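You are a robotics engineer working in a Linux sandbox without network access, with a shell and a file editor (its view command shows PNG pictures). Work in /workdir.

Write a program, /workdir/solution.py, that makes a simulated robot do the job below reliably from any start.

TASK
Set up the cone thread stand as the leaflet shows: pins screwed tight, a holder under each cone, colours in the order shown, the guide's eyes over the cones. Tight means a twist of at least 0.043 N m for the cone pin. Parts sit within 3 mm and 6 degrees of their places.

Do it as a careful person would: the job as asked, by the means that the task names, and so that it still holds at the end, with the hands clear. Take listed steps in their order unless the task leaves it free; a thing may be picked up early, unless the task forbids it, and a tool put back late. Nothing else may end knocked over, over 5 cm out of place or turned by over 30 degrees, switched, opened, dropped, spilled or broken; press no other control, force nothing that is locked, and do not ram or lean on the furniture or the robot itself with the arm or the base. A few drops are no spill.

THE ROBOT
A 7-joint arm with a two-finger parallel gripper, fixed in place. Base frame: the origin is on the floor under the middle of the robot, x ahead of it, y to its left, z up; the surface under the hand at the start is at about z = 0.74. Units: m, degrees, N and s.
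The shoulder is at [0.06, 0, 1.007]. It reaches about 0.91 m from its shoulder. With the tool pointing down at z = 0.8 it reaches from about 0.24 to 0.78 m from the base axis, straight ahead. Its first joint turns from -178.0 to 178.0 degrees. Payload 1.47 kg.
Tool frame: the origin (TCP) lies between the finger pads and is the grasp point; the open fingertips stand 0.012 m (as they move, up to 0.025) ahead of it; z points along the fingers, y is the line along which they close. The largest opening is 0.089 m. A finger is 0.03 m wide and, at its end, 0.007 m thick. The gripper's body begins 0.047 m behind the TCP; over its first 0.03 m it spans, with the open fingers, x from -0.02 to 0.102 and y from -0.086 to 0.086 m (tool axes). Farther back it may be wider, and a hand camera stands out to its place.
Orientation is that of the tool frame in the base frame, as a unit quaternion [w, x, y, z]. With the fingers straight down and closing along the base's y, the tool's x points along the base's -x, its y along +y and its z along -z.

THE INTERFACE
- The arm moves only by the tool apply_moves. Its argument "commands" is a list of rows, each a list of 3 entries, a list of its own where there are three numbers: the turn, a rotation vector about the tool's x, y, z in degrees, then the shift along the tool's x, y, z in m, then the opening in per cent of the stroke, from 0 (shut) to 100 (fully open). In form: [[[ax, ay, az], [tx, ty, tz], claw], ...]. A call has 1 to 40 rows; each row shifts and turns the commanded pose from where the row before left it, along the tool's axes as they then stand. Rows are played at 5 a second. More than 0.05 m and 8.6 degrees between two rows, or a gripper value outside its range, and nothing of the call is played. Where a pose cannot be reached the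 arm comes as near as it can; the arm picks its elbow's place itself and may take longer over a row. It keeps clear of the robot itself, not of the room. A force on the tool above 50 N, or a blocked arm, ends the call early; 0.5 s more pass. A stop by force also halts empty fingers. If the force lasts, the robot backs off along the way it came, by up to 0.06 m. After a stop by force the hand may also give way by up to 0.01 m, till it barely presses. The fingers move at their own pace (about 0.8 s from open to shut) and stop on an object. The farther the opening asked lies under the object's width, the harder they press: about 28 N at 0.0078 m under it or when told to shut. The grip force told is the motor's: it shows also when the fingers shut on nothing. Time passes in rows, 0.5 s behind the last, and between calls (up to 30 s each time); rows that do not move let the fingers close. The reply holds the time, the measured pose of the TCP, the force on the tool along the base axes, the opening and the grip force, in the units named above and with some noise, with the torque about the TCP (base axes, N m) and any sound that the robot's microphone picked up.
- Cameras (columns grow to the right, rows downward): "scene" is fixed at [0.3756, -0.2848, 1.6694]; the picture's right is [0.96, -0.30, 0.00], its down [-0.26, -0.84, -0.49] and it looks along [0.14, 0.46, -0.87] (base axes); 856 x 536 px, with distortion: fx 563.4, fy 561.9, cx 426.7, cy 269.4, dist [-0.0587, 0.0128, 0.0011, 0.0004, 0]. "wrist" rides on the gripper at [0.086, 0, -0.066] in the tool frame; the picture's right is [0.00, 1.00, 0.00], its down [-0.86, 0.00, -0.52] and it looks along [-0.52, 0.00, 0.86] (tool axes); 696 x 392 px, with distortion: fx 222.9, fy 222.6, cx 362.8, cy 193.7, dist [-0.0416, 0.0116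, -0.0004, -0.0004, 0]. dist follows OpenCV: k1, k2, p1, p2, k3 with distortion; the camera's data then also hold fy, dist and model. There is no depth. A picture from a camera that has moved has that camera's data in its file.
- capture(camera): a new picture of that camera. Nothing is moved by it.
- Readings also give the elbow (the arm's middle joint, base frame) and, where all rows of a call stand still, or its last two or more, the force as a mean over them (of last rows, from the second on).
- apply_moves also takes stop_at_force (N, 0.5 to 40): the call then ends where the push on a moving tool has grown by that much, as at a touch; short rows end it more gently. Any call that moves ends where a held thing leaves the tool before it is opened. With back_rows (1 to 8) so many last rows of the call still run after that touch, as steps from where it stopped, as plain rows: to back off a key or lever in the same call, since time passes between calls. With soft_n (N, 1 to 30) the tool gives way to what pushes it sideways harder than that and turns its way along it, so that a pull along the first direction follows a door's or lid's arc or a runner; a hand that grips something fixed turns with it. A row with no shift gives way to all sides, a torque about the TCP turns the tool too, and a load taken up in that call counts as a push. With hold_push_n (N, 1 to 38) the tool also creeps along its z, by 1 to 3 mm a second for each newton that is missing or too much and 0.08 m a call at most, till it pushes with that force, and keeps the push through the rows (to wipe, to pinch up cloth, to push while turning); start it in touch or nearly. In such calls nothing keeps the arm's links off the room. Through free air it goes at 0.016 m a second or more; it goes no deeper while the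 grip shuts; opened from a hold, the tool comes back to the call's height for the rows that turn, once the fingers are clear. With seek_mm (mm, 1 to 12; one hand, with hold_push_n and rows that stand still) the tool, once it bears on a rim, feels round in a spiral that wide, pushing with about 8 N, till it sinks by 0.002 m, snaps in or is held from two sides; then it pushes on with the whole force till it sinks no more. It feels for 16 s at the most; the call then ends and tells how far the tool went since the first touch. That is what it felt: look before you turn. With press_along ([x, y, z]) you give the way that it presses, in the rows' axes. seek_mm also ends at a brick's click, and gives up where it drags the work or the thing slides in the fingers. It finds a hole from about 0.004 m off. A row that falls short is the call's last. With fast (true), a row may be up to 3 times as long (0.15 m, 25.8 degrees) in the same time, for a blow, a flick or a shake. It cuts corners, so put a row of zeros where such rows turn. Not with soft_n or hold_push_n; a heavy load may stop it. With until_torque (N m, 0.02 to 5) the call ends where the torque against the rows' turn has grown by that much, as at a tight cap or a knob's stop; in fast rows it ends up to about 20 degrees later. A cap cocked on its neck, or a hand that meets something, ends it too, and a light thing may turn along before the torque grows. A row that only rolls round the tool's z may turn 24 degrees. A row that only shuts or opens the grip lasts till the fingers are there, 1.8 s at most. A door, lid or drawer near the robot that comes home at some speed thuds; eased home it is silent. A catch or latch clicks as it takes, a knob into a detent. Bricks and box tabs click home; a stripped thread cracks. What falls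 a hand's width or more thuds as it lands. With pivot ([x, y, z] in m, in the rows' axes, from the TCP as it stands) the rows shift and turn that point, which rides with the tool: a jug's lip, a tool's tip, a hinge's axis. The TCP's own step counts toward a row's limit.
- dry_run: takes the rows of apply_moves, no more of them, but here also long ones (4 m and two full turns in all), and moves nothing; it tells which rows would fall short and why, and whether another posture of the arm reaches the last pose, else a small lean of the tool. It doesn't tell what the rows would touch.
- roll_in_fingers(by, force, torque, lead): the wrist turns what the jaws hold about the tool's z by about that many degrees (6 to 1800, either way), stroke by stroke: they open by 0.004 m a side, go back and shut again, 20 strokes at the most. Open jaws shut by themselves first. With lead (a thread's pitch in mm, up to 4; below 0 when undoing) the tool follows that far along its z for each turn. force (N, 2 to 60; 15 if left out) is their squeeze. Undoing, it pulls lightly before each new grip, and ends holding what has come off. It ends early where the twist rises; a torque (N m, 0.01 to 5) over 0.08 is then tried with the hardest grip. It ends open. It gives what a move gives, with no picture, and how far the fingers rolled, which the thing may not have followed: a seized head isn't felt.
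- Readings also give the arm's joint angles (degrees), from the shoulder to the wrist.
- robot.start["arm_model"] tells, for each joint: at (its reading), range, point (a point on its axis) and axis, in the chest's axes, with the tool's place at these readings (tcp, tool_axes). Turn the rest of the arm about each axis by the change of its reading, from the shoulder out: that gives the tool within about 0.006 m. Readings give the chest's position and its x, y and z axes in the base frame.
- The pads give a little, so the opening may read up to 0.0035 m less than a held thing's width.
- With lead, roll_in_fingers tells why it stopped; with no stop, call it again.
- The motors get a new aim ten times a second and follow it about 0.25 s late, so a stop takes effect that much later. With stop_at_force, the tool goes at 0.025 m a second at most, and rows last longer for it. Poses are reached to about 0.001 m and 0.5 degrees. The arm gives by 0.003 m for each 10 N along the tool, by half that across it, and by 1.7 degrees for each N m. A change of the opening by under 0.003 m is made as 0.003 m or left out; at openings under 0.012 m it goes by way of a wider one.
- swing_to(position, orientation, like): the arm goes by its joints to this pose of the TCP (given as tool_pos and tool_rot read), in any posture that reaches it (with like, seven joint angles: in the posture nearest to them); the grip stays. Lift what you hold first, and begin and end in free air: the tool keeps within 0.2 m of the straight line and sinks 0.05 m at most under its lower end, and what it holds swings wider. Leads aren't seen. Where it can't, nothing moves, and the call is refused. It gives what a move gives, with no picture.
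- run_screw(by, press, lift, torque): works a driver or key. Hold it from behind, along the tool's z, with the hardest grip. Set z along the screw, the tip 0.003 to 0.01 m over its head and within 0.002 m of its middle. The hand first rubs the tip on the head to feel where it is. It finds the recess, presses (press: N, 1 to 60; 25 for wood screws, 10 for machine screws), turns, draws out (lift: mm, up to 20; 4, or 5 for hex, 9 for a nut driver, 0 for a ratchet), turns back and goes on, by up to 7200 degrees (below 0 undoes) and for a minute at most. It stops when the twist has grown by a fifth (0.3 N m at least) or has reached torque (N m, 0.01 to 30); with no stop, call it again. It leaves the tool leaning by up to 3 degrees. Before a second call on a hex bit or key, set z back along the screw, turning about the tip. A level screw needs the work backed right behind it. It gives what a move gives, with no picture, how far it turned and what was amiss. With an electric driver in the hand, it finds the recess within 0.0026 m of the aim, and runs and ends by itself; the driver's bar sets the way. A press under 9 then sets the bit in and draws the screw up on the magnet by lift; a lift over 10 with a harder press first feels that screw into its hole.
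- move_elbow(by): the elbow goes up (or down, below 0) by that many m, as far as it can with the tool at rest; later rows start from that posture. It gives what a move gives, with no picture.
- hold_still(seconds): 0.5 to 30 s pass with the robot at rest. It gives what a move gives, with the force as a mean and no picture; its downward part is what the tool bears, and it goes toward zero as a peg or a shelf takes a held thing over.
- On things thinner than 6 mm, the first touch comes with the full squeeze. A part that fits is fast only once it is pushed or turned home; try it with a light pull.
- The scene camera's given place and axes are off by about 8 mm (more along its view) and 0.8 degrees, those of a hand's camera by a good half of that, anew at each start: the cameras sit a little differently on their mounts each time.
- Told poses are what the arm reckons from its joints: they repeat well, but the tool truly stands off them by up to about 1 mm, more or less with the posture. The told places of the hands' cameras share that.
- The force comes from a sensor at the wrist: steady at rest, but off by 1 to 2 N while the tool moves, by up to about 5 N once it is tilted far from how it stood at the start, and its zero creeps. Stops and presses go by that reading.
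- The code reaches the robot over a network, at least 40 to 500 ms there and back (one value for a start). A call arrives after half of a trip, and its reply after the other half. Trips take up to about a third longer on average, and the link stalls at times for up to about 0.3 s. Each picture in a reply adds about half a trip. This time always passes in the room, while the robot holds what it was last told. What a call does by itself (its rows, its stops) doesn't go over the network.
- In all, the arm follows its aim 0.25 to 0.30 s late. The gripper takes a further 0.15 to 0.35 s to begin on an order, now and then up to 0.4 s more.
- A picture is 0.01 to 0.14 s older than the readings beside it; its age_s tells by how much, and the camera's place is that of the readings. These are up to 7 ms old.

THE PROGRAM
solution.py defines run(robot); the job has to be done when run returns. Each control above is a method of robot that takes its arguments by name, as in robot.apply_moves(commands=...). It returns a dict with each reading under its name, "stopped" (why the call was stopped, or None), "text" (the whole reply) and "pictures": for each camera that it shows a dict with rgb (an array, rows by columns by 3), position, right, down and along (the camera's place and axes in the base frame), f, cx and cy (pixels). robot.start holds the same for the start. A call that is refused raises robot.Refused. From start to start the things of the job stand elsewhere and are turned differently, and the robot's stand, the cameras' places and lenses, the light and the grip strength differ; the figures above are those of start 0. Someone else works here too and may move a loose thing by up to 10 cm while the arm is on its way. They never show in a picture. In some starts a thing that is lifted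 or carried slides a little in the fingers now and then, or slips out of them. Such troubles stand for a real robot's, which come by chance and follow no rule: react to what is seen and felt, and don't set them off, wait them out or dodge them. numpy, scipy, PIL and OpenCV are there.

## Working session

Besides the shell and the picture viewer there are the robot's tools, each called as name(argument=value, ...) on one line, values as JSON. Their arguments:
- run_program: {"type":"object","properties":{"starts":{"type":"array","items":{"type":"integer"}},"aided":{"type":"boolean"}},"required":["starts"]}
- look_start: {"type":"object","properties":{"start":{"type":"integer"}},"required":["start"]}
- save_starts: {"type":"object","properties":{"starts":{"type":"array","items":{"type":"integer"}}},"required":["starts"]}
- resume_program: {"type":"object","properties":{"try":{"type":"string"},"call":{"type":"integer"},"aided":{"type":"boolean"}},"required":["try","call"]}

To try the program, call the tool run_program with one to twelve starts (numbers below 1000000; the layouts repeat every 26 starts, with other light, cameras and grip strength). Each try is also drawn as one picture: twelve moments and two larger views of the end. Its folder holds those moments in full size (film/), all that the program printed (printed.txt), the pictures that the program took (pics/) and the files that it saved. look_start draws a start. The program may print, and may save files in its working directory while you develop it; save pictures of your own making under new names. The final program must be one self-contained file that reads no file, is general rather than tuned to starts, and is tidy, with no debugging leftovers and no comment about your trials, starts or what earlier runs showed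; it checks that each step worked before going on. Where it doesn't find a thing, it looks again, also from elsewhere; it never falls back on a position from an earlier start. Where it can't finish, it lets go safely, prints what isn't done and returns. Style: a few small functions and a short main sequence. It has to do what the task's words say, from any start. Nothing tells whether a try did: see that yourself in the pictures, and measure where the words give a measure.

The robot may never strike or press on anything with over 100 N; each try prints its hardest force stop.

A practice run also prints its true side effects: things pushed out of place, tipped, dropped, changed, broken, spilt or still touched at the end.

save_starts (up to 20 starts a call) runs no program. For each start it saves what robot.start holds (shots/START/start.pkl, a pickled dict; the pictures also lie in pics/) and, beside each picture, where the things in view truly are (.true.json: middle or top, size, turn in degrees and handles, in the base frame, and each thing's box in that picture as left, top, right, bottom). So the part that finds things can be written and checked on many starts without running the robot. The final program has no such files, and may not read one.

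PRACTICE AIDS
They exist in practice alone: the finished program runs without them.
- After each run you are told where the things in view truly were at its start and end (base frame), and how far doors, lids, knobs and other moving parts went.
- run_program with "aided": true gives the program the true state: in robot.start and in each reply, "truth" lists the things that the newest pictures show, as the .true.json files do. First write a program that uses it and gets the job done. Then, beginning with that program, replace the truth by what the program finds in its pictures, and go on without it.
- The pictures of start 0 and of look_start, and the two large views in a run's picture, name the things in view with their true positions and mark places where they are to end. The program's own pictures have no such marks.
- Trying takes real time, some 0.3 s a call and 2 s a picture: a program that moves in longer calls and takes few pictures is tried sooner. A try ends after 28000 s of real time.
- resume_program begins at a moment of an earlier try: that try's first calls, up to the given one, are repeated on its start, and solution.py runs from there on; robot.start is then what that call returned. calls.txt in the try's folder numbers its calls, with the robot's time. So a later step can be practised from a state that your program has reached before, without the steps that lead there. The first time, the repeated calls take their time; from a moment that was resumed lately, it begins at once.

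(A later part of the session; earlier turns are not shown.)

```bash
cd /workdir && sed -n 301,600p src/p4_task*
```

```text
                    self.update(part, seen.pose)

    def confirm(self, part, view, slack=5):
        """Takes the part's place from the picture; it is lost if the picture doesn't show it about where it should be."""
        held = [replace(self.load, pose=view.tool @ self.load.pose)] if self.held else []
        near, far = (sighted(view, part, self.others(part) + held, slack, reaches=reaches)
                     for reaches in ((3, 2, 2), (8, 5, 3, 2, 2)))
        seen = near if near.score > max(CLEAR, far.score - 0.05) else far
        if seen.score < CLEAR:
            part.lost = True
            raise Trouble(f"the {part} isn't where it was")
        self.update(part, seen.pose)

    def scan(self, part, spot):
        """The lost part as it is likeliest seen from all round a spot."""
        views, room = self.circle(spot, max(0.245, part.kind.height + 0.09)), self.room()
        self.review(views, [part.kind] if part.kind in (BASE, RACK) else LOOSE)
        if part.kind in (BASE, RACK) or (part.kind in (CONE, HOLDER) and not part.lost):
            return replace(part, score=float(not part.lost))

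        def doubt(places):
            return (6 * room.beyond(places)).clip(0, 0.5) + norm((places - spot)[:, :2], axis=1)

        found = locate_fallen(part, views, self.others(part), doubt)
        if found.score < SURE and part.kind in (CONE, HOLDER):      # these may roll far
            afar = locate_fallen(part, views, self.others(part), lambda places: 0.2 * doubt(places))
            found = afar if afar.score > SURE else found
        return found

    def search(self, part):
        """Looks for a lost part: from here, from all round where it was last, and then all over the table."""
        if part.kind in (CONE, HOLDER):
            self.review([self.look()], [part.kind])
        if part.kind in (BASE, RACK):
            self.lift()
        spots = np.array([round_shoulder(*polar) for polar in product(range(-30, 100, 30), (0.4, 0.62))])
        spots = sorted(spots[self.room().beyond(spots) < 0.12], key=lambda spot: norm(spot - part.middle))
        best = replace(part, score=float(not part.lost))
        for spot in [part.middle] + spots:
            if best.score < SURE:
                found = self.scan(part, spot)
                if part.lost and found.score > FAINT and norm((found.middle - spot)[:2]) > 0.12:
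                    found = self.scan(part, found.middle)
                best = max(best, found, key=lambda fit: fit.score)
        if best.score < FAINT:
            raise Trouble(f"the {part} wasn't found")
        self.update(part, best.pose)
        for seat in part.seats:
            if best.score > CLEAR and any(close(best.pose, goal, 0.005, 9) for goal in seat.goals):
                part.pose, part.carrier = seat.goals[0], seat.carrier


# ---------------------------------------------------------------- handling the parts

class Fitter(Bench):
    """Takes parts and seats them."""

    def reach_round(self, part, grip):
        """Brings the open fingers down round the part, looking at it on the way."""
        planned, self.grip = grip_pose(part, grip), grip
        self.travel(shifted(planned, UP * RISE), grip.opening)
        view, standing = self.look(), part.plumb and part.kind.name in LOOKS and not part.carrier
        self.review([view])
        if standing or part.carrier:
            self.confirm(part.carrier or part, view)
        tool = grip_pose(part, grip)
        if not close(tool, planned, 0.01, 6) or self.room(part).clearance(tool, grip.opening, above=tool[2, 3]) < 0:
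            raise Trouble(f"the {part} or its neighbour has been moved")
        self.go([shifted(tool, UP * (RISE - 0.005))])
        self.go([tool], stop_at_force=8)
        if standing:
            self.confirm(part, self.look(), 2)
        if not close(self.arm.tool, grip_pose(part, grip), 0.004, 4):
            part.lost = not part.carrier
            self.let_go()
            raise Trouble(f"the fingers didn't get round the {part}")

    def pinch(self, part):
        """Shuts the fingers on the part."""
        self.arm.grip(0)
        if not -0.005 < self.arm.opening - self.grip.width < 0.016:
            part.lost, part.carrier = True, None
            self.let_go()
            raise Trouble(f"the fingers missed the {part}")

    def take(self, part, grip):
        self.reach_round(part, grip)
        self.pinch(part)
        self.held, self.load = part, gripped(part, grip, self.arm.tool)
        part.lost, part.carrier = True, None
        self.go([shifted(self.arm.tool, UP * 0.03)], 0.015)

    def check_load(self, view):
        """Takes from the picture how the part now sits in the fingers, where it may have slid or turned."""
        held, others = replace(self.load, pose=view.tool @ self.load.pose), self.others()
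        pads = frame(apply(view.tool, UP * (finger_reach(view.opening) - PAD)), heading_of(view.tool))
        fits = [refine([view], held, (1, 1, 0, 0, 0, 0), others, pads, reaches=(4, 3, 2, 2))]
        for drop, pitch in product((0, 6, 12), (0, -6, 6)):
            slid = replace(held, pose=pads @ frame(-UP * drop * MM, 0, pitch) @ inv(pads) @ held.pose)
            fits.append(refine([view], slid, (3, 1, 4, 0, 4, 0), others, pads))
        scores = [agreement(view, fit, others) + 0.2 * (fit is fits[0]) for fit in fits]
        if max(scores) > CLEAR + 0.2:
            self.load.pose = inv(view.tool) @ fits[np.argmax(scores)].pose

    def aim(self, place):
        """Holds the load over the place; returns the pose in which it will stand there."""
        _, best = best_goal(self.load, self.grip.opening, place, self.room())
        for _ in range(0 if best is None else 4):
            tool = place.goals[best] @ inv(self.load.pose)
            if self.room().strain(tool, place.hover, self.grip.opening) == np.inf:
                break
            self.travel(shifted(tool, UP * place.hover))
            view = self.look()
            self.check_load(view)
            if place.carrier and tilt_of(tool) > -35:   # else the camera sees it edge on
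                self.confirm(place.carrier, view)
            if close(place.goals[best] @ inv(self.load.pose), tool, 0.005, 3):
                return place.goals[best]
        raise Trouble(f"the {self.held} couldn't be lined up")

    def lower(self, tool, start):
        """Lowers the load from start over the pose till it bears; returns how high over the pose the tool then is."""
        arm = self.arm
        self.go([shifted(arm.tool, UP * max(0.0, tool[2, 3] + start - arm.tool[2, 3])), shifted(tool, UP * start)], 0.015)
        if not self.go([shifted(tool, UP * (start - 0.003))], stop_at_force=4):
            self.go([shifted(tool, -UP * 0.008)], 0.003, stop_at_force=4)
        return arm.tool[2, 3] - tool[2, 3]

    def seat(self, tool, place):
        """Lowers the load into its seat by touch, trying round about where it bears too early."""
        arm, kind, depth, start = self.arm, self.held.kind, place.depth, place.hover
        if kind is PIN:                             # its hole is shallow, so the rim's height is felt first
            beside = shifted(tool, unit((SHOULDER - tool[:3, 3]) * [1, 1, 0]) * 0.006)
            tool, start = shifted(tool, UP * (self.lower(beside, start + 0.008) - depth)), depth + 0.007
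        sways, rim = kind in (MAST, GUIDE), depth - 0.0015      # the mast gives way to sliding, held or standing
        for offset in [(0, 0, 0)] + ring(0.0018, 0, 6) + ring(0.0034, 0, 12) * sways:
            if self.lower(shifted(tool, offset), start) > rim and not sways:
                arm.press(5, seek_mm=2)
            for _ in range(3):
                if 0.003 < arm.tool[2, 3] - tool[2, 3] < rim:
                    arm.press(40, soft_n=2)
            if arm.tool[2, 3] - tool[2, 3] < max(depth / 2, depth - 0.01):
                return
            start = arm.tool[2, 3] - tool[2, 3] + 0.007
        self.go([shifted(tool, UP * place.hover)], 0.015)
        raise Trouble(f"the {self.held} didn't go in")

    def set_down(self, place):
        """Sets the load down at the place and lets it go; it counts as lost till it is seen there."""
        part, goal = self.held, self.aim(place)
        if place.carrier:
            self.seat(goal @ inv(self.load.pose), place)
        else:
            self.lower(goal @ inv(self.load.pose), place.hover)
        part.pose = goal
        self.let_go()
        if place.carrier and (part.kind is PIN or self.sits(part)):
            part.lost, part.carrier = False, place.carrier

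    def sits(self, part):
        """Whether a picture shows the part at its place on the base."""
        view = self.look()
        seen = refine([view], part, (1, 1, 3, 1, 1, 2 * part.kind.square), self.others())
        down = seen.position[2] - part.position[2] < 0.006
        return down and close(seen.pose, part.pose, 0.01, 5) and agreement(view, seen, self.others()) > CLEAR

    def put_aside(self):
        """Sets the load down on the table."""
        room = self.room()
        stops = [(best_goal(self.load, self.grip.opening, stop, room)[0] + 20 * bool(onward), stop)
                 for stop, onward in stopovers(self.held, None, room)]
        self.set_down(min(stops, key=lambda stop: stop[0], default=(0, Place([])))[1])

    def stroke(self, pin, angle, tilt, steps=1):
        """Grips the pin, turns it and goes back with the fingers open; returns the twist after each step."""
        arm, twists = self.arm, []
        idle = arm.twist(pin.position)
        self.pinch(pin)
        for _ in range(steps):
            arm.wind(angle / steps, tilt)
            twists.append(arm.twist(pin.position))
        arm.grip(PIN_WIDTH + 0.014)
        idle = (idle + arm.twist(pin.position)) / 2
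        arm.wind(-angle, tilt)
        return np.array(twists) - idle

    def screw(self, pin):
        """Runs the pin down its thread, then tightens it in short strokes till the fingers slip on it."""
        grip, span = best_stroke(pin, self.room(pin))
        self.reach_round(pin, grip)
        start, left, firm = grip_pose(pin, grip), 360 * THREAD / PITCH - 120, []
        while left > -900 and not (len(firm) > 1 and max(firm) > 1.2 * TIGHT):
            if not close(self.arm.tool, start, 0.0015, 2):
                self.go([start])
            angle = min(span, max(left, 50))
            twists = self.stroke(pin, angle, grip.tilt, 1 if left > 0 else 5)
            if left <= 0 and np.median(twists) > 0.6 * TIGHT:
                firm.append(max(twists))
            left -= angle
        self.let_go()
        if left <= -900:
            raise Trouble("the pin didn't get tight")
        pin.pose = shifted(pin.pose, -UP * THREAD)

    def advance(self, part, place):
        """Does the next thing that the part needs; returns whether it is then fitted."""
        for needed in (self.base, part.carrier or part):
            if needed.lost and needed is not self.held:
                self.search(needed)
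        if part.carrier is self.base:
            if part.kind is PIN:
                self.screw(part)
            return True
        if not self.held:
            grip, place = next_leg(part, place, self.room(part))
            self.take(part, grip)
        self.set_down(place)
        return False

    def effort(self, part, place):
        room = self.room(part)
        return np.inf if (part.carrier or part).lost else best_grip(takings(part, room, 5), place, room).cost

    def fit(self, kind, at, colour=""):
        """Seats a part of the kind at a place of the base, taking it up again wherever it gets to."""
        place, misses, troubles, self.mishaps = seat_in(self.base, at, kind), 0, Counter(), []
        part = min((part for part in self.parts if (part.kind, part.colour) == (kind, colour)
                    and part.carrier is not self.base), key=lambda part: self.effort(part, place))
        part.seats.append(place)
        for _ in range(14):
            if max(troubles.values(), default=0) > 4:
                break
            try:
                if self.held and misses > 1:
                    self.put_aside()
                if self.advance(part, place):
                    return
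            except Trouble as trouble:
                print(f"Trying again, as {trouble}.")
                troubles[str(trouble)] += 1
                self.mishaps.append(self.target)
                misses = misses + 1 if self.held else 0
        raise Trouble(f"the {part} couldn't be fitted")

    def withdraw(self):
        """Sets down what the hand still holds, and lifts it clear."""
        if self.held:
            try:
                self.put_aside()
            except Trouble:
                if self.held:
                    self.go([shifted(self.arm.tool, -UP * 0.25)], stop_at_force=4)
                    self.let_go()
        self.lift()


STEPS = ([(PIN, at) for at in HOLES] + [(HOLDER, at) for at in HOLES]
         + [(CONE, at, colour) for at, colour in zip(HOLES, COLOURS)] + [(MAST, SOCKET), (GUIDE, SOCKET)])


def run(robot):
    fitter, steps = Fitter(robot), list(STEPS)
    try:
        fitter.survey()
        while steps:
            fitter.fit(*steps[0])
            steps.pop(0)
    except (Trouble, robot.Refused) as trouble:
        print(f"Stopped, as {trouble}. Not fitted:", ", ".join(" ".join([*colour, kind.name]) for kind, _, *colour in steps))
    fitter.withdraw()
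```

```bash
cd /workdir && cat dev/hook.py dev/g2.py dev/g3.py dev/c1.py dev/lib.py dev/ed.py; cat sm.sh lg.sh; ls; ls tries 2>/dev/null | tail -20
```

```text
# DEV HOOKS
import pickle as _pk, time as _tm, traceback as _tb
np.set_printoptions(precision=1,suppress=True,linewidth=250)
_L=open('log.txt','w');_looks=[];_S={'d':0,'b':None,'n':0,'ags':[]}
def _log(*a):
    b=_S['b'];print(f"{b.arm.state['t'] if b else 0:6.1f} #{_S['n']}"+' '*_S['d'],*a,file=_L);_L.flush()
def _ps(p): return f"{p[:3,3]*1e3} h{heading_of(p):.1f} t{tilt_of(p):.1f}"+(f' r{roll_of(p):.0f}' if abs(p[2,1])>.05 else '')
def _pt(p): return f"{p.colour}{p.kind.name}{p.position*1e3} y{bearing(p.pose[:3,0]):.1f} up{np.degrees(np.arccos(np.clip(p.pose[2,2],-1,1))):.0f}"+(' LOST' if p.lost else '')
def _f(a):
    if isinstance(a,Part):return _pt(a)
    if isinstance(a,Place):return 'nowhere' if not a.poses else f"place{a.goals[0][:3,3]*1e3}{'' if a.carrier else ' table up%.0f y%.0f'%(np.degrees(np.arccos(np.clip(a.poses[0][2,2],-1,1))),bearing(np.cross(a.poses[0][:3,1],UP)))}"
    if isinstance(a,Grip):return f"grip(turn{a.turn:.0f} t{a.tilt} L{a.level*1e3:.0f} o{a.opening*1e3:.0f} s{a.skew} c{a.cost:.1f})"
    if isinstance(a,np.ndarray):return _ps(a) if a.shape==(4,4) else str(a*1e3) if a.shape==(3,) else '.'
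    return a.name if isinstance(a,Kind) else f'{a:.3f}' if isinstance(a,float) else str(a) if isinstance(a,(int,str,tuple,bool,np.bool_,np.integer)) else '.'
def _pl(P): return [(p.kind.name,p.pose.copy(),p.colour,p.carrier and p.carrier.kind.name) for p in P]
class _R:
    def __init__(s,r): s.r=r;s.start=r.start;s.Refused=r.Refused
    def __getattr__(s,n):
        def call(**k):
            try:a=getattr(s.r,n)(**k)
            except s.Refused as e:
                _log('!! REFUSED',n,str(e)[:200]);raise
            _S['n']+=1
            if n=='dry_run' and a.get('would fall short'):_log('!! DRY',a['text'][:230])
            if n=='capture':
                b=_S['b'];_looks.append(dict(n=_S['n'],tool=b.arm.tool,opening=b.arm.opening,mount=b.mount,truth=a.get('truth'),load=b.load and (b.load.kind.name,b.load.pose.copy()),parts=_pl(b.parts),lost=[p.lost for p in b.parts],bare=b.bare.copy(),camera=k['camera']))
                _pk.dump(_looks,open('looks.pkl','wb'))
            elif 'tool_pos' in a:
                p=frame(a['tool_pos']);p[:3,:3]=Rotation.from_quat(np.roll(a['tool_rot'],-1)).as_matrix()
                o={q:v for q,v in k.items() if q in('stop_at_force','seek_mm','until_torque','by','soft_n')}
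                ex={q:v for q,v in a.items() if q not in s.start and q not in('pictures','truth','text') and 'mean' not in q and 'joints allow' not in q}
                _log('  .',n[:5],len(k.get('commands',[])),o or '',_ps(p),'F',np.array(a['ft_force']),f"M{a['moment'][2]:.3f} w{a['grip_width']*1e3:.1f} g{a['finger_force']:.0f} J"+','.join('%.0f'%j for j in a['joint angles'])+f" e{norm(a['elbow']-posture(p)[1])*1e3:.0f}",a['stopped'] or '',ex or '')
            return a
        return call
def _wrap(owner,name):
    f=owner[name] if isinstance(owner,dict) else getattr(owner,name)
    def g(*a,**k):
        if name=='search':_S.setdefault('tr',[]).append((_S['n'],'search '+a[1].kind.name))
        _log(name,*[_f(x) for x in a if not isinstance(x,(Bench,View,Room))]);_S['d']+=1;t=_tm.process_time()
        try:
            b=_S['b'];l0=b.load and b.load.pose.copy();P0=[(p.pose.copy(),p.lost) for p in b.parts]
            r=f(*a,**k)
            if name in('check_load',):
                w=b.arm.tool@b.load.pose;w0=b.arm.tool@l0
                _log('-> load moved',(w[:3,3]-w0[:3,3])*1e3,f'lean {np.degrees(np.arccos(min(1,w[2,2]))):.1f} y{b.load.position[1]*1e3:.1f}',_S['ags'][-10:],[(t['centre'],t['foot_top_z'],t['tilt']) for t in _looks[-1]['truth'] or [] if norm(np.array(t['centre'][:2])-apply(w,UP*b.load.kind.height/2)[:2])<.04 and b.load.kind.name in t['name'].split()[-1] and abs(t['centre'][2]-apply(w,UP*b.load.kind.height/2)[2])<.03],'est mid',apply(w,UP*b.load.kind.height/2)*1e3)
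            elif name=='stroke':_log('->',(r*100).round())
            elif name=='lower':_log(f'-> {r*1e3:.1f}')
            elif name=='survey':_log('-> mount',b.mount[:3,3]*1e3,'; '.join(_pt(p) for p in b.parts))
            elif name=='review':_log('->',[_pt(p)+f' by {norm(p.position-q[:3,3])*1e3:.0f}' for p,(q,l) in zip(b.parts,P0) if not p.carrier and (l!=p.lost or norm(p.position-q[:3,3])>.003)],f'cpu{_tm.process_time()-t:.1f}')
            elif name=='sits':_log('->',r,_S['ag'],_pt(_S['ref']))
            elif name=='confirm':_log('->',_pt(a[1]),_S.get('ag'))
            elif name in('scan','locate_fallen'):_log('->',_pt(r),f'score {r.score:.2f} mid',r.middle*1e3,[(t['centre'],t['tilt']) for t in _looks[-1]['truth'] or [] if r.kind.name in t['name'].split()[-1] and norm(t['centre']-r.middle)<.1],f'cpu{_tm.process_time()-t:.1f}')
            elif name=='search':_log('->',_pt(a[1]),a[1].carrier)
            elif r is not None:_log('->',_f(r) if not isinstance(r,(list,tuple)) else [_f(x) for x in r][:4],f'cpu{_tm.process_time()-t:.1f}')
            return r
        except Trouble as e:
            if not getattr(e,'shown',0):_log('!! TROUBLE',e,_S.get('ag'));e.shown=1;_S.setdefault('tr',[]).append((_S['n'],str(e)))
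            raise
        finally:_S['d']-=1
    owner.__setitem__(name,g) if isinstance(owner,dict) else setattr(owner,name,g)
for _c in (Bench,Fitter):
  for _n in list(vars(_c)):
    if _n[0]!='_' and callable(getattr(_c,_n)) and _n not in('others','room','look','update','travel','go','advance','lift','effort','pinch','circle'):_wrap(_c,_n)
for _n in('next_leg','best_stroke'):_wrap(globals(),_n)
_ag=agreement
def agreement(*a):
    r=_ag(*a);_S['ag']=round(float(r),2);_S['ref']=a[1];_S['ags']=_S['ags'][-20:]+[_S['ag']];return r
_init=Bench.__init__
def _i(s,r): _init(s,r);_S['b']=s
Bench.__init__=_i
_run=run
def run(robot):
    t=_tm.process_time()
    try:_run(_R(robot))
    except Exception as e:
        _log(_tb.format_exc() if not isinstance(e,Trouble) else 'END '+repr(e));print('EXC',repr(e)[:100]);robot.hold_still(seconds=2);_S['b'].look()
    print('cpu',round(_tm.process_time()-t),'troubles',_S.get('tr',[]))
exec(open('/workdir/dev/lib.py').read())
import re
def wire(r,z,*path):
    out=[]
    for p,q in zip(path,path[1:]):
        n=np.cross(unit(np.r_[np.subtract(q,p),0]),UP)
        out.append(Solid([np.r_[e,z]+a*n+b*UP for e in (p,q) for a,b,_ in ring(r,0,8)]))
    return out
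def model(r,z,b,eye=7,h=26,ey=60):
    k=b*.29
    S=[block((-13,13),(-13,13),(0,h),True)]+wire(r,z,(-80,-53),(-80,-b),(-80+k,-k),(-80+b,0),(80-b,0),(80-k,-k),(80,-b),(80,-53))+wire(r,z,(0,0),(0,-53))+[turned((z-2,eye),(z+2,eye),at=(x,-ey)) for x in(-80,0,80)]
    return Kind('guide',S,holds={7:26},symmetry=360)
D=[]
for d in sorted(glob.glob('/workdir/runs/0[23][790]_*')):
    r=os.path.basename(d)
    if not os.path.exists(d+'/looks.pkl'):continue
    L=runlooks(r);T=open(d+'/log.txt').read();c=0
    for n,l in L.items():
        if l['load'] and l['load'][0]=='guide' and re.search(rf'#{n} +check_load',T) and not c:
            c=1;v,P=view_of(l);D.append((r,n,v,[p for p,x in zip(P,l['lost']) if not x],l['tool']@l['load'][1]))
print(len(D))
def test(K,name,show=False):
    R=[]
    for r,n,v,O,pose in D:
        held=Part(K,pose);pads=frame(apply(v.tool,UP*(finger_reach(v.opening)-PAD)),heading_of(v.tool))
        f=refine([v],held,(1,1,0,0,0,0),O,pads,reaches=(4,3,2,2));g=refine([v],held,(3,1,4,0,4,0),O,pads)
        R.append([agreement(v,f,O),agreement(v,g,O),*((f.position-held.position)@pads[:3,:3]*1e3)[:2],*((g.position-held.position)@pads[:3,:3]*1e3)[::2],np.degrees(np.arccos(min(1,g.pose[2,2])))])
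    R=np.array(R);print(name,'median',np.median(R,0).round(2),'p15',np.percentile(R[:,:2],15,axis=0).round(2),'absmed',np.median(abs(R[:,2:]),0).round(2),flush=True)
test(GUIDE,'old')
for a in [(1.8,2,8),(2,2,8),(2.2,2,8),(2,2,11),(2,2,8,7.5),(2,2,8,6.5),(2,2,8,7,25)]:test(model(*a),a)
exec(open('/workdir/dev/lib.py').read())
import re
np.set_printoptions(precision=1,suppress=True,linewidth=200,floatmode='fixed',sign=' ')
OFF=np.array([(0,0,0)]+ring(1.8,0,6)+ring(3.4,0,12))
for d in sorted(glob.glob('/workdir/runs/0[23][790]_*')):
    r=os.path.basename(d)
    if not os.path.exists(d+'/looks.pkl') or r<'027':continue
    T=open(d+'/log.txt').read();m=re.search(r'sits mast.*\n.*#(\d+) +-> True',T)
    if not m:continue
    L=runlooks(r);l=L[int(m.group(1))];v,P=view_of(l);mast=next(p for p in P if p.kind is MAST);O=[p for p,x in zip(P,l['lost']) if not x]
    f=refine([v],mast,(.3,.3,0,1,1,2),O);top=apply(f.pose,UP*.18);nom=apply(mast.pose,UP*.18)
    G=T[m.end():];seats=list(re.finditer(r' seat \[.*h(\S+) t(\S+) place\[ *([-\d.]+) +([-\d.]+)',G))
    if not seats:continue
    s=seats[-1];pl=np.array([float(s.group(3)),float(s.group(4))]);k=len(re.findall(r' lower ',G[s.end():].split('let_go')[0]))-1
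    lm=re.findall(r'load moved \[ *([-\d.]+) +([-\d.]+)',G[:s.start()])[-1]
    print(r[4:].ljust(8),'mast hand t%2.0f'%tilt_of(v.tool),'top-nom',(top-nom)[:2]*1e3,'place-nom',pl-nom[:2]*1e3,'peck',k,OFF[k][:2],'in at-nom',pl+OFF[k][:2]-nom[:2]*1e3,'load',np.array(lm,float),'h',s.group(1),'t',s.group(2),'az %.0f'%azimuth(top))
exec(open('/workdir/dev/lib.py').read())
import re
for d in sorted(glob.glob('/workdir/runs/02[79]_*')):
    r=os.path.basename(d);L=runlooks(r)
    for n,l in L.items():
        if not l['load'] or l['load'][0] not in('guide','mast'):continue
        v,P=view_of(l);base=P[0]
        if l['lost'][0] or norm((v.tool[:3,3]-base.position)[:2])>.08 or not re.search(rf'#{n} +check_load',open(d+'/log.txt').read()):continue
        held=Part(KINDS[l['load'][0]],l['tool']@l['load'][1]);O=[p for p,x in zip(P[1:],l['lost'][1:]) if not x]
        s=f'{r[4:]:8} {n} {held.kind.name:5} t{tilt_of(v.tool):3.0f} a{agreement(v,base,O+[held]):.2f}'
        for R in((3,2,2),(8,5,3,2,2)):
            f=refine([v],base,(5,5,0,0,0,4),O+[held],reaches=R);g=apply(f.pose,[0,.041,0])-apply(base.pose,[0,.041,0])
            s+=f' | {agreement(v,f,O+[held]):.2f} {(g[:2]*1e3).round(1)}'
        s+=' cones %s'%np.round([agreement(v,p,[q for q in O if q is not p]+[held]) for p in O if p.kind is CONE],2)
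        if held.kind is MAST:
            others=O+[base];pads = frame(apply(v.tool, UP * (finger_reach(v.opening) - PAD)), heading_of(v.tool))
            fits = [refine([v], held, (1, 1, 0, 0, 0, 0), others, pads, reaches=(4, 3, 2, 2))]
            for drop, pitch in product((0, 6, 12), (0, -6, 6)):
                slid = replace(held, pose=pads @ frame(-UP * drop * MM, 0, pitch) @ inv(pads) @ held.pose)
                fits.append(refine([v], slid, (3, 1, 4, 0, 4, 0), others, pads))
            sc=[agreement(v,f,others) for f in fits];b=np.argmax(sc[1:])+1
            s+=f'  M {sc[0]:.2f} {sc[b]:.2f} {((fits[b].position-fits[0].position)@pads[:3,:3]*1e3).round(1)}'
        print(s)
import sys,pickle,json,time,os
sys.path.insert(0,'/workdir');sys.path.insert(0,'/workdir/dev')
for _f in ('p1_shapes','p2_vision','p3_arm','p4_task'):
    _p=f'/workdir/src/{_f}.py'
    if os.path.exists(_p): exec(compile(open(_p).read(),_p,'exec'))
from mont import mont
np.set_printoptions(precision=3,suppress=True,linewidth=200)
KN={'cone stand base':BASE,'cone holder':HOLDER,'thread cone':CONE,'square mast':MAST,'cone pin':PIN,'thread guide':GUIDE}
def tool_of(s):
    p=frame(s['tool_pos']);p[:3,:3]=Rotation.from_quat(np.roll(s['tool_rot'],-1)).as_matrix();return p
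def true_parts(T):
    out=[]
    for t in T:
        if t['name'] in KN:
            p=frame([*t['centre'][:2],t['foot_top_z'][0]],t['yaw'])
            if t['name']=='thread guide':p=p@frame([0,.0265,0])
            out.append(Part(KN[t['name']],p))
    m=[p for p in out if p.kind is MAST];pins=[p for p in out if p.kind is PIN]
    if m and pins and m[0].position[2]<.75:
        far=max(pins,key=lambda p:norm(p.position-m[0].position))
        out.append(Part(RACK,frame([*m[0].position[:2],TABLE],bearing(m[0].position-far.position))@frame([-.07,0,0])))
    return out
def dataset(s):
    log,T=pickle.load(open(f'/workdir/runs/011_start{s}/log.pkl','rb'))
    return [(tag,View(p,tool_of(st),st['grip_width'],np.eye(4))) for tag,p,st in log],true_parts(T)
def draw(v,parts,scale=2,hand=False,crop=None,edges=False):
    im=np.ascontiguousarray((np.clip(v.rgb*200,0,255)).astype(np.uint8)[...,::-1]);im=cv2.resize(im,None,fx=scale,fy=scale,interpolation=cv2.INTER_CUBIC)
    def dot(u,c):
        for x,y in (u+.5)*scale-.5:
            if 0<=x<im.shape[1]-1 and 0<=y<im.shape[0]-1: cv2.circle(im,(int(round(x)),int(round(y))),0 if scale<3 else 1,c,-1)
    for p in parts:
        o=[q for q in parts if q is not p]
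        dot(outline(v,p,o)[1],(0,255,0))
        if edges:
            e=match_edges(v,p,o,3);dot(e[1][e[3]>.03],(0,0,255))
    if hand:
        for s in hand_solids(round(v.opening/MM))[:-2]:
            dot(v.project(apply(v.tool,s.outline(apply(inv(v.tool),v.eye),.001)[0])),(255,0,255))
    if crop is not None:
        c,h=crop;c=(v.project(np.array(c))*scale).astype(int);h=int(h*scale)
        im=cv2.copyMakeBorder(im,h,h,h,h,0);c=np.clip(c,0,[im.shape[1]-2*h,im.shape[0]-2*h]);im=im[c[1]:c[1]+2*h,c[0]:c[0]+2*h]
    return im
KINDS={k.name:k for k in (BASE,RACK,PIN,HOLDER,CONE,MAST,GUIDE)}
def loadD():
    out=[]
    for d,P in pickle.load(open('/workdir/tmp/D.pkl','rb')):
        v=View.__new__(View);v.__dict__.update(d);v.tones={t:np.pad(f,1) for t,f in tone_maps(v.rgb).items()}
        out.append((v,[Part(KINDS[k],p) for k,p in P]))
    return out
import glob
def runlooks(name):
    d=f'/workdir/runs/{name}';L=pickle.load(open(d+'/looks.pkl','rb'));F=sorted(f for f in glob.glob(d+'/pics/*_wrist.png') if not os.path.basename(f).startswith('000'))
    F.sort(key=lambda f:int(os.path.basename(f).split('_')[0]))
    out={}
    for l,f in zip(L,F):
        pic=json.load(open(f[:-3]+'json'));pic['rgb']=cv2.imread(f)[...,::-1].copy()
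        l['file']=f;l['pic']=pic;out[l['n']]=l
    return out
def view_of(l):
    v=View(l['pic'],l['tool'],l['opening'],l['mount'])
    P=[Part(KINDS[k],p.copy(),c) for k,p,c,f in l['parts']]
    for p,(k,_,_,f) in zip(P,l['parts']):
        if f:p.carrier=next(q for q in P if q.kind.name==('base' if f is True else f))
    return v,P
def mkparts(L):
    P=[Part(KINDS[k],p.copy(),c) for k,p,c,f in L]
    for p,(k,_,_,f) in zip(P,L):
        if f:p.carrier=next(q for q in P if q.kind.name==f)
    return P
def drops(run='022'):
    out=[]
    for f in sorted(glob.glob(f'/workdir/runs/{run}_start*/keep.pkl')):
        for i,k in enumerate(pickle.load(open(f,'rb'))):
            if k['truth'] and k['truth'][0]['centre'][2]>.7 and norm(np.array(k['truth'][0]['centre'][:2])-k['at'][:2])<.4:
                k['name']=f.split('start')[1].split('/')[0]+f'.{i}';out.append(k)
    return out
def views_of(k): return [View(p,t,o,k['mount']) for p,t,o in k['views']]
Part.yaw=property(lambda s:bearing(s.pose[:3,0]))
class FakeRobot:
    Refused=ValueError
    start={'tool_pos':[.4,.2,1.08],'tool_rot':[0,0,1,0],'grip_width':.0887}

def dropparts(k):
    P=mkparts(k['parts'])
    if k['name'].startswith('11.'):P=[p for p in P if not(p.kind is CONE and norm(p.position[:2]-[.44,.51])<.06)]
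    return P
def edit(p,*pairs):
    p='/workdir/'+p;s=open(p).read()
    for a,b in pairs:
        assert s.count(a)==1,(p,a,s.count(a))
        s=s.replace(a,b)
    open(p,'w').write(s)
P1,P2,P3,P4='src/p1_shapes.py','src/p2_vision.py','src/p3_arm.py','src/p4_task.py'
#!/bin/sh
# sm.sh run : only the notable lines of a log
/workdir/lg.sh $1 0 9999 260 | awk '/ fit /{printf "\n%s %s %s%s:",$1,$2,$4,$5} /!!|untangle|put_aside| search /{printf "\n    %s\n",substr($0,1,170)} /-> \[.grip/{printf " %s",$4 $5 $6 $7 $8 $9} /-> -?[0-9.]+$/{printf " L%s",$4} /seek_mm/{printf "s"} /soft_n/{printf "p"} /-> (True|False)/{printf " %s%s",$4,$5}' | sed "s/\['grip//g; s/',//g"; echo
#!/bin/sh
# lg.sh run fromcall tocall : compact log
sed -E 's/\{"joints allow[^}]*\}//; s/stopped in row ([0-9]+): the force on the tool changed.*/FORCE@\1/; s/stopped in row ([0-9]+): the torque grew.*/TORQUE@\1/; s/ +/ /g; s/stop_at_force/saf/; s/until_torque/ut/; s/ up0//; s/\. apply/./' /workdir/runs/$1/log.txt | awk -v a=$2 -v b=$3 '{n=substr($2,2)+0; if($2 !~ /^#/) n=l; l=n; if(n>=a&&n<=b) print}' | cut -c1-${4:-190}
__pycache__
build.sh
dev
lg.sh
mont.py
pics
runs
shots
sm.sh
solution.py
src
start0
t1.sh
t2.sh
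tmp
```

```bash
cd /workdir && cp -r src tmp/src_ctx7_a && ./lg.sh 030_start26 485 530 200 | head -90; OMP_NUM_THREADS=1 python3 dev/g3.py
```

```text
 979.0 #485 . 15 [653.7 159.3 979.3] h1.2 t14.9 F [ 0.3 -0.4 -0.9] M0.000 w12.1 g28 J13,17,4,98,-6,51,18 e3 
 983.2 #486 check_load
 983.2 #486 -> load moved [-0.5 0.3 0. ] lean 0.1 y-0.3 [0.97, 0.95, 0.49, 0.95, 0.88, 0.51, 0.91, 0.93, 0.5, 0.9] [] est mid [656.5 159.8 895.9]
 983.2 #486 confirm base[616. 158.1 740. ] y-88.9
 983.2 #486 -> base[615.7 158.2 740. ] y-88.9 0.86
 983.2 #486 -> [656.7 159. 758. ] h-178.9 t180.0 cpu0.9
 983.2 #486 seat [653.7 158.6 931.4] h1.1 t15.1 place[656.7 159. 758. ]
 983.2 #486 lower [653.7 158.6 931.4] h1.1 t15.1 0.048
 983.2 #487 . 4 [653.7 159.3 979.3] h1.2 t14.9 F [ 0.4 -0.3 -0.6] M0.000 w12.1 g28 J13,17,4,98,-6,51,18 e3 
 985.2 #488 . 3 {'saf': 4} [653.6 157.7 976.9] h1.1 t15.4 F [ 0.3 -0.5 -0.7] M0.000 w12.1 g28 J13,17,3,98,-7,50,19 e3 
 986.5 #489 . 20 {'saf': 4} [653.4 158.6 931.4] h1.2 t15.1 F [ 0.4 -0.9 0.6] M-0.010 w12.1 g28 J13,19,3,102,-7,44,20 e5 FORCE@18
 990.6 #489 -> -0.0
 990.6 #489 let_go
 990.6 #490 . 1 [653. 158.9 931.3] h1.2 t15.1 F [ 0.4 -0.3 0.1] M0.000 w39.9 g0 J13,19,3,102,-7,44,20 e5 
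 992.1 #491 . 4 [653.2 159.2 986.3] h1.2 t15.1 F [ 0.3 -0.5 0. ] M-0.010 w39.9 g0 J13,17,4,97,-6,52,18 e5 
 993.5 #491 sits mast[656.7 159. 758. ] y1.1 LOST
 993.5 #492 -> True 0.86 mast[655.9 159.1 755.4] y0.7 up1 LOST
 993.5 #492 fit guide (0, 41)
 993.5 #492 next_leg guide[610.2 552.3 740. ] y-80.9 place[656.7 159. 918. ]
 993.5 #492 -> ['grip(turn90 t30 L7 o54 s0 c3.5)', 'place[656.7 159. 918. ]'] cpu0.2
 993.5 #492 take guide[610.2 552.3 740. ] y-80.9 grip(turn90 t30 L7 o54 s0 c3.5)
 993.5 #492 reach_round guide[610.2 552.3 740. ] y-80.9 grip(turn90 t30 L7 o54 s0 c3.5)
 993.5 #494 . 18 [602.6 551.2 831.7] h9.0 t29.6 F [ 0.3 -0.4 0.1] M0.010 w54.1 g0 J50,57,-1,62,-27,41,58 e2 
 998.5 #495 review .
 998.5 #495 -> [] cpu0.5
 998.5 #495 confirm guide[610.2 552.3 740. ] y-80.9
 998.5 #495 -> guide[609. 551.5 740. ] y-81.6 0.53
 998.5 #496 . 3 [601.7 550.2 826.4] h8.4 t30.0 F [ 0.1 -0.5 0.1] M0.020 w54.1 g0 J50,56,-2,64,-28,40,60 e4 
1000.5 #497 . 4 {'saf': 8} [601. 550.8 776.2] h8.3 t30.1 F [ 0.2 -0.4 0.1] M0.020 w54.1 g0 J51,62,-3,63,-29,36,62 e7 
1003.6 #498 confirm guide[609. 551.5 740. ] y-81.6 2
1003.6 #498 -> guide[609.2 551.5 740. ] y-81.3 0.59
1003.6 #499 . 1 [601. 550.7 776.2] h8.5 t30.0 F [ 0.4 -0.4 0.1] M0.020 w26.0 g28 J51,62,-3,63,-29,36,62 e8 
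1005.5 #500 . 5 [601.2 550.9 806. ] h8.4 t30.0 F [ 0.2 -0.5 -0.3] M0.010 w26.0 g28 J51,58,-3,63,-28,38,61 e5 
1007.2 #500 set_down place[656.7 159. 918. ]
1007.2 #500 aim place[656.7 159. 918. ]
1007.2 #502 . 29 [650. 159.2 993.9] h1.4 t30.3 F [ 0.2 -0.2 -0.3] M-0.010 w26.0 g28 J29,8,-13,114,-12,29,24 e9 
1016.3 #503 check_load
1016.3 #503 -> load moved [-4.9 0.3 -3.9] lean 8.4 y-0.4 [0.47, 0.55, 0.6, 0.68, 0.58, 0.44, 0.48, 0.52, 0.5, 0.42] [] est mid [655.4 159.7 966.7]
1016.3 #503 confirm base[615.7 158.2 740. ] y-88.9
1016.3 #503 -> base[615.6 158.6 740. ] y-88.9 0.64
1016.3 #505 . 6 [647.3 159. 994.5] h1.1 t38.3 F [ 0.4 -0.4 -0.1] M0.010 w26.0 g28 J30,6,-15,121,-25,18,36 e8 
1019.8 #506 check_load
1019.8 #506 -> load moved [-0.2 -0.2 0. ] lean 0.4 y-0.2 [0.65, 0.44, 0.44, 0.43, 0.43, 0.35, 0.43, 0.43, 0.39, 0.6] [] est mid [656.2 159.4 968.4]
1019.8 #506 confirm base[615.6 158.6 740. ] y-88.9
1019.8 #506 !! TROUBLE the base isn't where it was 0.0
1019.8 #506 search base[615.6 158.6 740. ] y-88.9 LOST
1019.8 #507 . 4 [ 646.2 159. 1069.6] h1.1 t38.3 F [ 0.3 -0.3 -0.3] M0.000 w26.0 g28 J30,1,-14,114,-20,29,30 e2 
1022.1 #507 scan base[615.6 158.6 740. ] y-88.9 LOST [615.6 158.6 764. ]
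1022.1 #509 . 25 [ 616.6 158.1 1011.1] h-118.9 t-0.1 F [ 0.3 -0.4 -0.3] M-0.020 w26.0 g28 J32,21,-21,84,8,76,130 e26 
1028.4 #512 . 16 [ 615.7 158.4 1010.7] h-29.2 t0.1 F [ 0.4 -0.3 -0.1] M-0.020 w26.0 g27 J23,20,-9,84,3,76,43 e10 
1032.8 #515 . 16 [ 615.2 158.3 1011. ] h60.9 t-0.1 F [ 0.5 -0.3 -0.2] M-0.020 w26.0 g29 J13,20,3,84,-1,76,-44 e3 
1037.2 #518 . 16 [ 615.4 158.6 1010.7] h150.9 t-0.1 F [ 0.4 -0.5 -0.3] M-0.010 w26.0 g28 J6,20,12,84,-4,76,-132 e14 
1041.5 #519 review . .
1041.5 #519 -> [] cpu0.1
1041.5 #519 -> base[615.6 158.6 740. ] y-88.9 LOST score 0.00 mid [615.6 158.6 764. ] [] cpu1.6
1041.5 #519 scan base[615.6 158.6 740. ] y-88.9 LOST [596.9 310. 740. ]
1041.5 #521 . 11 [ 596.6 310.3 1011.2] h164.8 t0.2 F [ 0.2 -0.4 -0.1] M-0.010 w26.0 g28 J18,32,18,68,-9,82,-130 e24 
1044.9 #524 . 16 [ 596.4 310.2 1010.7] h75.2 t0.0 F [ 0.2 -0.2 -0.2] M-0.020 w26.0 g28 J27,30,4,69,-2,81,-44 e7 
1049.3 #527 . 16 [ 596.6 310. 1011.6] h-15.1 t0.0 F [ 0.4 -0.2 -0.2] M-0.020 w26.0 g28 J38,31,-12,68,6,82,42 e16 
1053.8 #530 . 16 [ 596.6 310.6 1010.9] h-105.0 t-0.0 F [ 0.5 -0.4 -0.3] M-0.030 w26.0 g28 J46,32,-25,68,13,82,128 e34 
start21  mast hand t30 top-nom [-1.0  0.1] place-nom [ 1.9 -0.7] peck 0 [ 0.0  0.0] in at-nom [ 1.9 -0.7] load [ 1.5 -1.1] h 95.0 t 0.3 az 32
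start3   mast hand t30 top-nom [-0.8  0.5] place-nom [ 0.5 -1.3] peck 4 [-1.8  0.0] in at-nom [-1.3 -1.3] load [-0.1  1.0] h 87.0 t 60.0 az 29
start8   mast hand t14 top-nom [-0.5 -0.1] place-nom [-0.2  0.0] peck 0 [ 0.0  0.0] in at-nom [-0.2  0.0] load [ 0.4 -0.2] h 32.7 t 44.9 az 23
start9   mast hand t15 top-nom [-0.3 -0.3] place-nom [ 0.2 -1.2] peck 0 [ 0.0  0.0] in at-nom [ 0.2 -1.2] load [ 0.4 -1.1] h 89.4 t 29.9 az 33
start1   mast hand t29 top-nom [-0.1 -0.4] place-nom [ 0.8 -0.0] peck 0 [ 0.0  0.0] in at-nom [ 0.8 -0.0] load [-0.6 -0.6] h 77.6 t 0.2 az 23
start10  mast hand t15 top-nom [-3.3  0.1] place-nom [-0.3 -0.0] peck 4 [-1.8  0.0] in at-nom [-2.1 -0.0] load [-1.0  0.8] h -7.2 t 30.2 az 32
start11  mast hand t 0 top-nom [-1.7 -2.4] place-nom [ 0.3  0.1] peck 5 [-0.9 -1.6] in at-nom [-0.6 -1.5] load [-1.3 -0.5] h 41.3 t -0.1 az 52
start12  mast hand t15 top-nom [ 0.7 -0.7] place-nom [ 0.6  0.1] peck 1 [ 1.8  0.0] in at-nom [ 2.4  0.1] load [ 0.2  0.0] h 166.1 t 13.2 az 25
start13  mast hand t30 top-nom [-0.6  0.0] place-nom [-0.2  0.2] peck 0 [ 0.0  0.0] in at-nom [-0.2  0.2] load [-0.4  0.6] h 97.9 t 30.0 az 36
start16  mast hand t15 top-nom [-0.5 -0.2] place-nom [ 1.0  0.3] peck 0 [ 0.0  0.0] in at-nom [ 1.0  0.3] load [-0.0 -0.8] h 11.2 t 0.0 az 24
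start2   mast hand t30 top-nom [ 0.1 -0.8] place-nom [ 1.2  1.0] peck 1 [ 1.8  0.0] in at-nom [ 3.0  1.0] load [-0.3  0.6] h 132.9 t -0.1 az 79
start4   mast hand t15 top-nom [-1.6 -0.6] place-nom [-0.6  0.7] peck 0 [ 0.0  0.0] in at-nom [-0.6  0.7] load [ 1.0 -1.1] h -28.5 t 14.8 az 24
start5   mast hand t15 top-nom [-0.7 -0.1] place-nom [ 0.2  0.3] peck 0 [ 0.0  0.0] in at-nom [ 0.2  0.3] load [-0.1  0.1] h -96.2 t 31.0 az 24
start7   mast hand t15 top-nom [-4.9 -0.3] place-nom [ 0.1  0.3] peck 3 [-0.9  1.6] in at-nom [-0.8  1.9] load [ 0.9 -0.8] h 4.3 t 15.0 az 25
start11  mast hand t-1 top-nom [-0.4 -0.8] place-nom [ 0.2 -0.1] peck 4 [-1.8  0.0] in at-nom [-1.6 -0.1] load [ 0.3  1.3] h 41.3 t 0.1 az 52
start14  mast hand t-1 top-nom [ 0.3 -0.5] place-nom [ 0.1 -0.2] peck 3 [-0.9  1.6] in at-nom [-0.8  1.3] load [-0.7  0.2] h -17.9 t 0.1 az 28
start15  mast hand t14 top-nom [ 0.3 -0.4] place-nom [ 0.1  0.3] peck 0 [ 0.0  0.0] in at-nom [ 0.1  0.3] load [ 1.0  1.4] h 53.7 t 15.2 az 61
start17  mast hand t-0 top-nom [-0.8 -0.3] place-nom [-0.6  1.0] peck 0 [ 0.0  0.0] in at-nom [-0.6  1.0] load [ 0.4  1.1] h -50.8 t 44.9 az 24
start18  mast hand t30 top-nom [-0.8 -0.5] place-nom [ 0.9 -1.0] peck 0 [ 0.0  0.0] in at-nom [ 0.9 -1.0] load [ 0.4  0.2] h 133.4 t 30.3 az 31
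start19  mast hand t15 top-nom [-3.1  0.3] place-nom [ 0.7 -0.0] peck 5 [-0.9 -1.6] in at-nom [-0.2 -1.6] load [-0.8 -0.3] h 77.4 t 0.1 az 15
start20  mast hand t-0 top-nom [ 0.2 -0.8] place-nom [ 0.7 -0.1] peck 0 [ 0.0  0.0] in at-nom [ 0.7 -0.1] load [ 0.0  0.0] h -51.4 t 0.1 az 60
start22  mast hand t-0 top-nom [-1.8 -0.4] place-nom [-0.3 -0.1] peck 12 [-2.9  1.7] in at-nom [-3.2  1.6] load [ 0.0  0.0] h 0.0 t 14.9 az 20
start23  mast hand t15 top-nom [-2.1 -0.3] place-nom [-0.0 -0.3] peck 3 [-0.9  1.6] in at-nom [-0.9  1.3] load [-0.6 -0.9] h 2.3 t 0.1 az 23
start24  mast hand t-0 top-nom [-0.1 -1.5] place-nom [ 0.2 -0.1] peck 5 [-0.9 -1.6] in at-nom [-0.7 -1.7] load [ 0.4  0.5] h 136.0 t -0.1 az 46
start25  mast hand t14 top-nom [-2.0 -0.0] place-nom [ 0.4  0.8] peck 4 [-1.8  0.0] in at-nom [-1.4  0.8] load [-0.3  0.5] h -78.8 t 14.9 az 23
```

```bash
cd /workdir && ls runs/030_start25 && cat runs/030_start25/printed.txt | tail -30 | cut -c1-400; ls dev tmp
```

```text
calls.txt
film
film.png
log.txt
looks.pkl
pics
printed.txt
solution.py
Trying again, as the guide or its neighbour has been moved.
Trying again, as the base isn't where it was.
Trying again, as the base wasn't found.
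cpu 108 troubles [(449, 'the guide or its neighbour has been moved'), (461, "the base isn't where it was"), (461, 'search base'), (559, "the base wasn't found"), (569, 'search base'), (582, 'search guide')]
dev:
a1.py
a2.py
a3.py
c1.py
c2.py
c3.py
c4.py
c5.py
c6.py
collect.py
e_arm.py
e_drop.py
e_peck.py
e_slip.py
e_soft.py
e_stat.py
e_stat2.py
e_tight.py
ed.py
ex1.py
ex2.py
ex3.py
ex4.py
ex_lib.py
f1.py
f2.py
f3.py
g1.py
g2.py
g3.py
geo.py
h1.py
hook.py
k1.py
k2.py
k3.py
k4.py
k5.py
lib.py
m1.py
m2.py
m3.py
m4.py
m5.py
mkstate.py
p1.py
p2.py
p3.py
r1.py
sim.py
sim2.py
sim3.py
t1.py
t2.py
t3.py
t4.py
t5.py
t6.py
t7.py
truth.py
v1.py
v2.py
v3.py
v4.py
v5.py
v6.py
v7.py
v8.py
w1.py

tmp:
D.pkl
a.png
b.png
c.png
e.py
e1.py
fall_11.pkl
fall_12.pkl
fall_14.pkl
fall_16.pkl
fall_17.pkl
fall_8.pkl
fp_cream.png
fp_guide.png
fp_holder.png
fp_mast.png
fp_orange.png
fp_pin.png
mounts.pkl
o.txt
o1
o1.txt
o2
o2.txt
o7.txt
oa.txt
ob.txt
sol013.py
src_before_recovery
src_ctx3_a
src_ctx4_a
src_ctx5_a
src_ctx6_a
src_ctx7_a
src_mid
tables.pkl
v.png
v1.png
x0.npy
x1.npy
```

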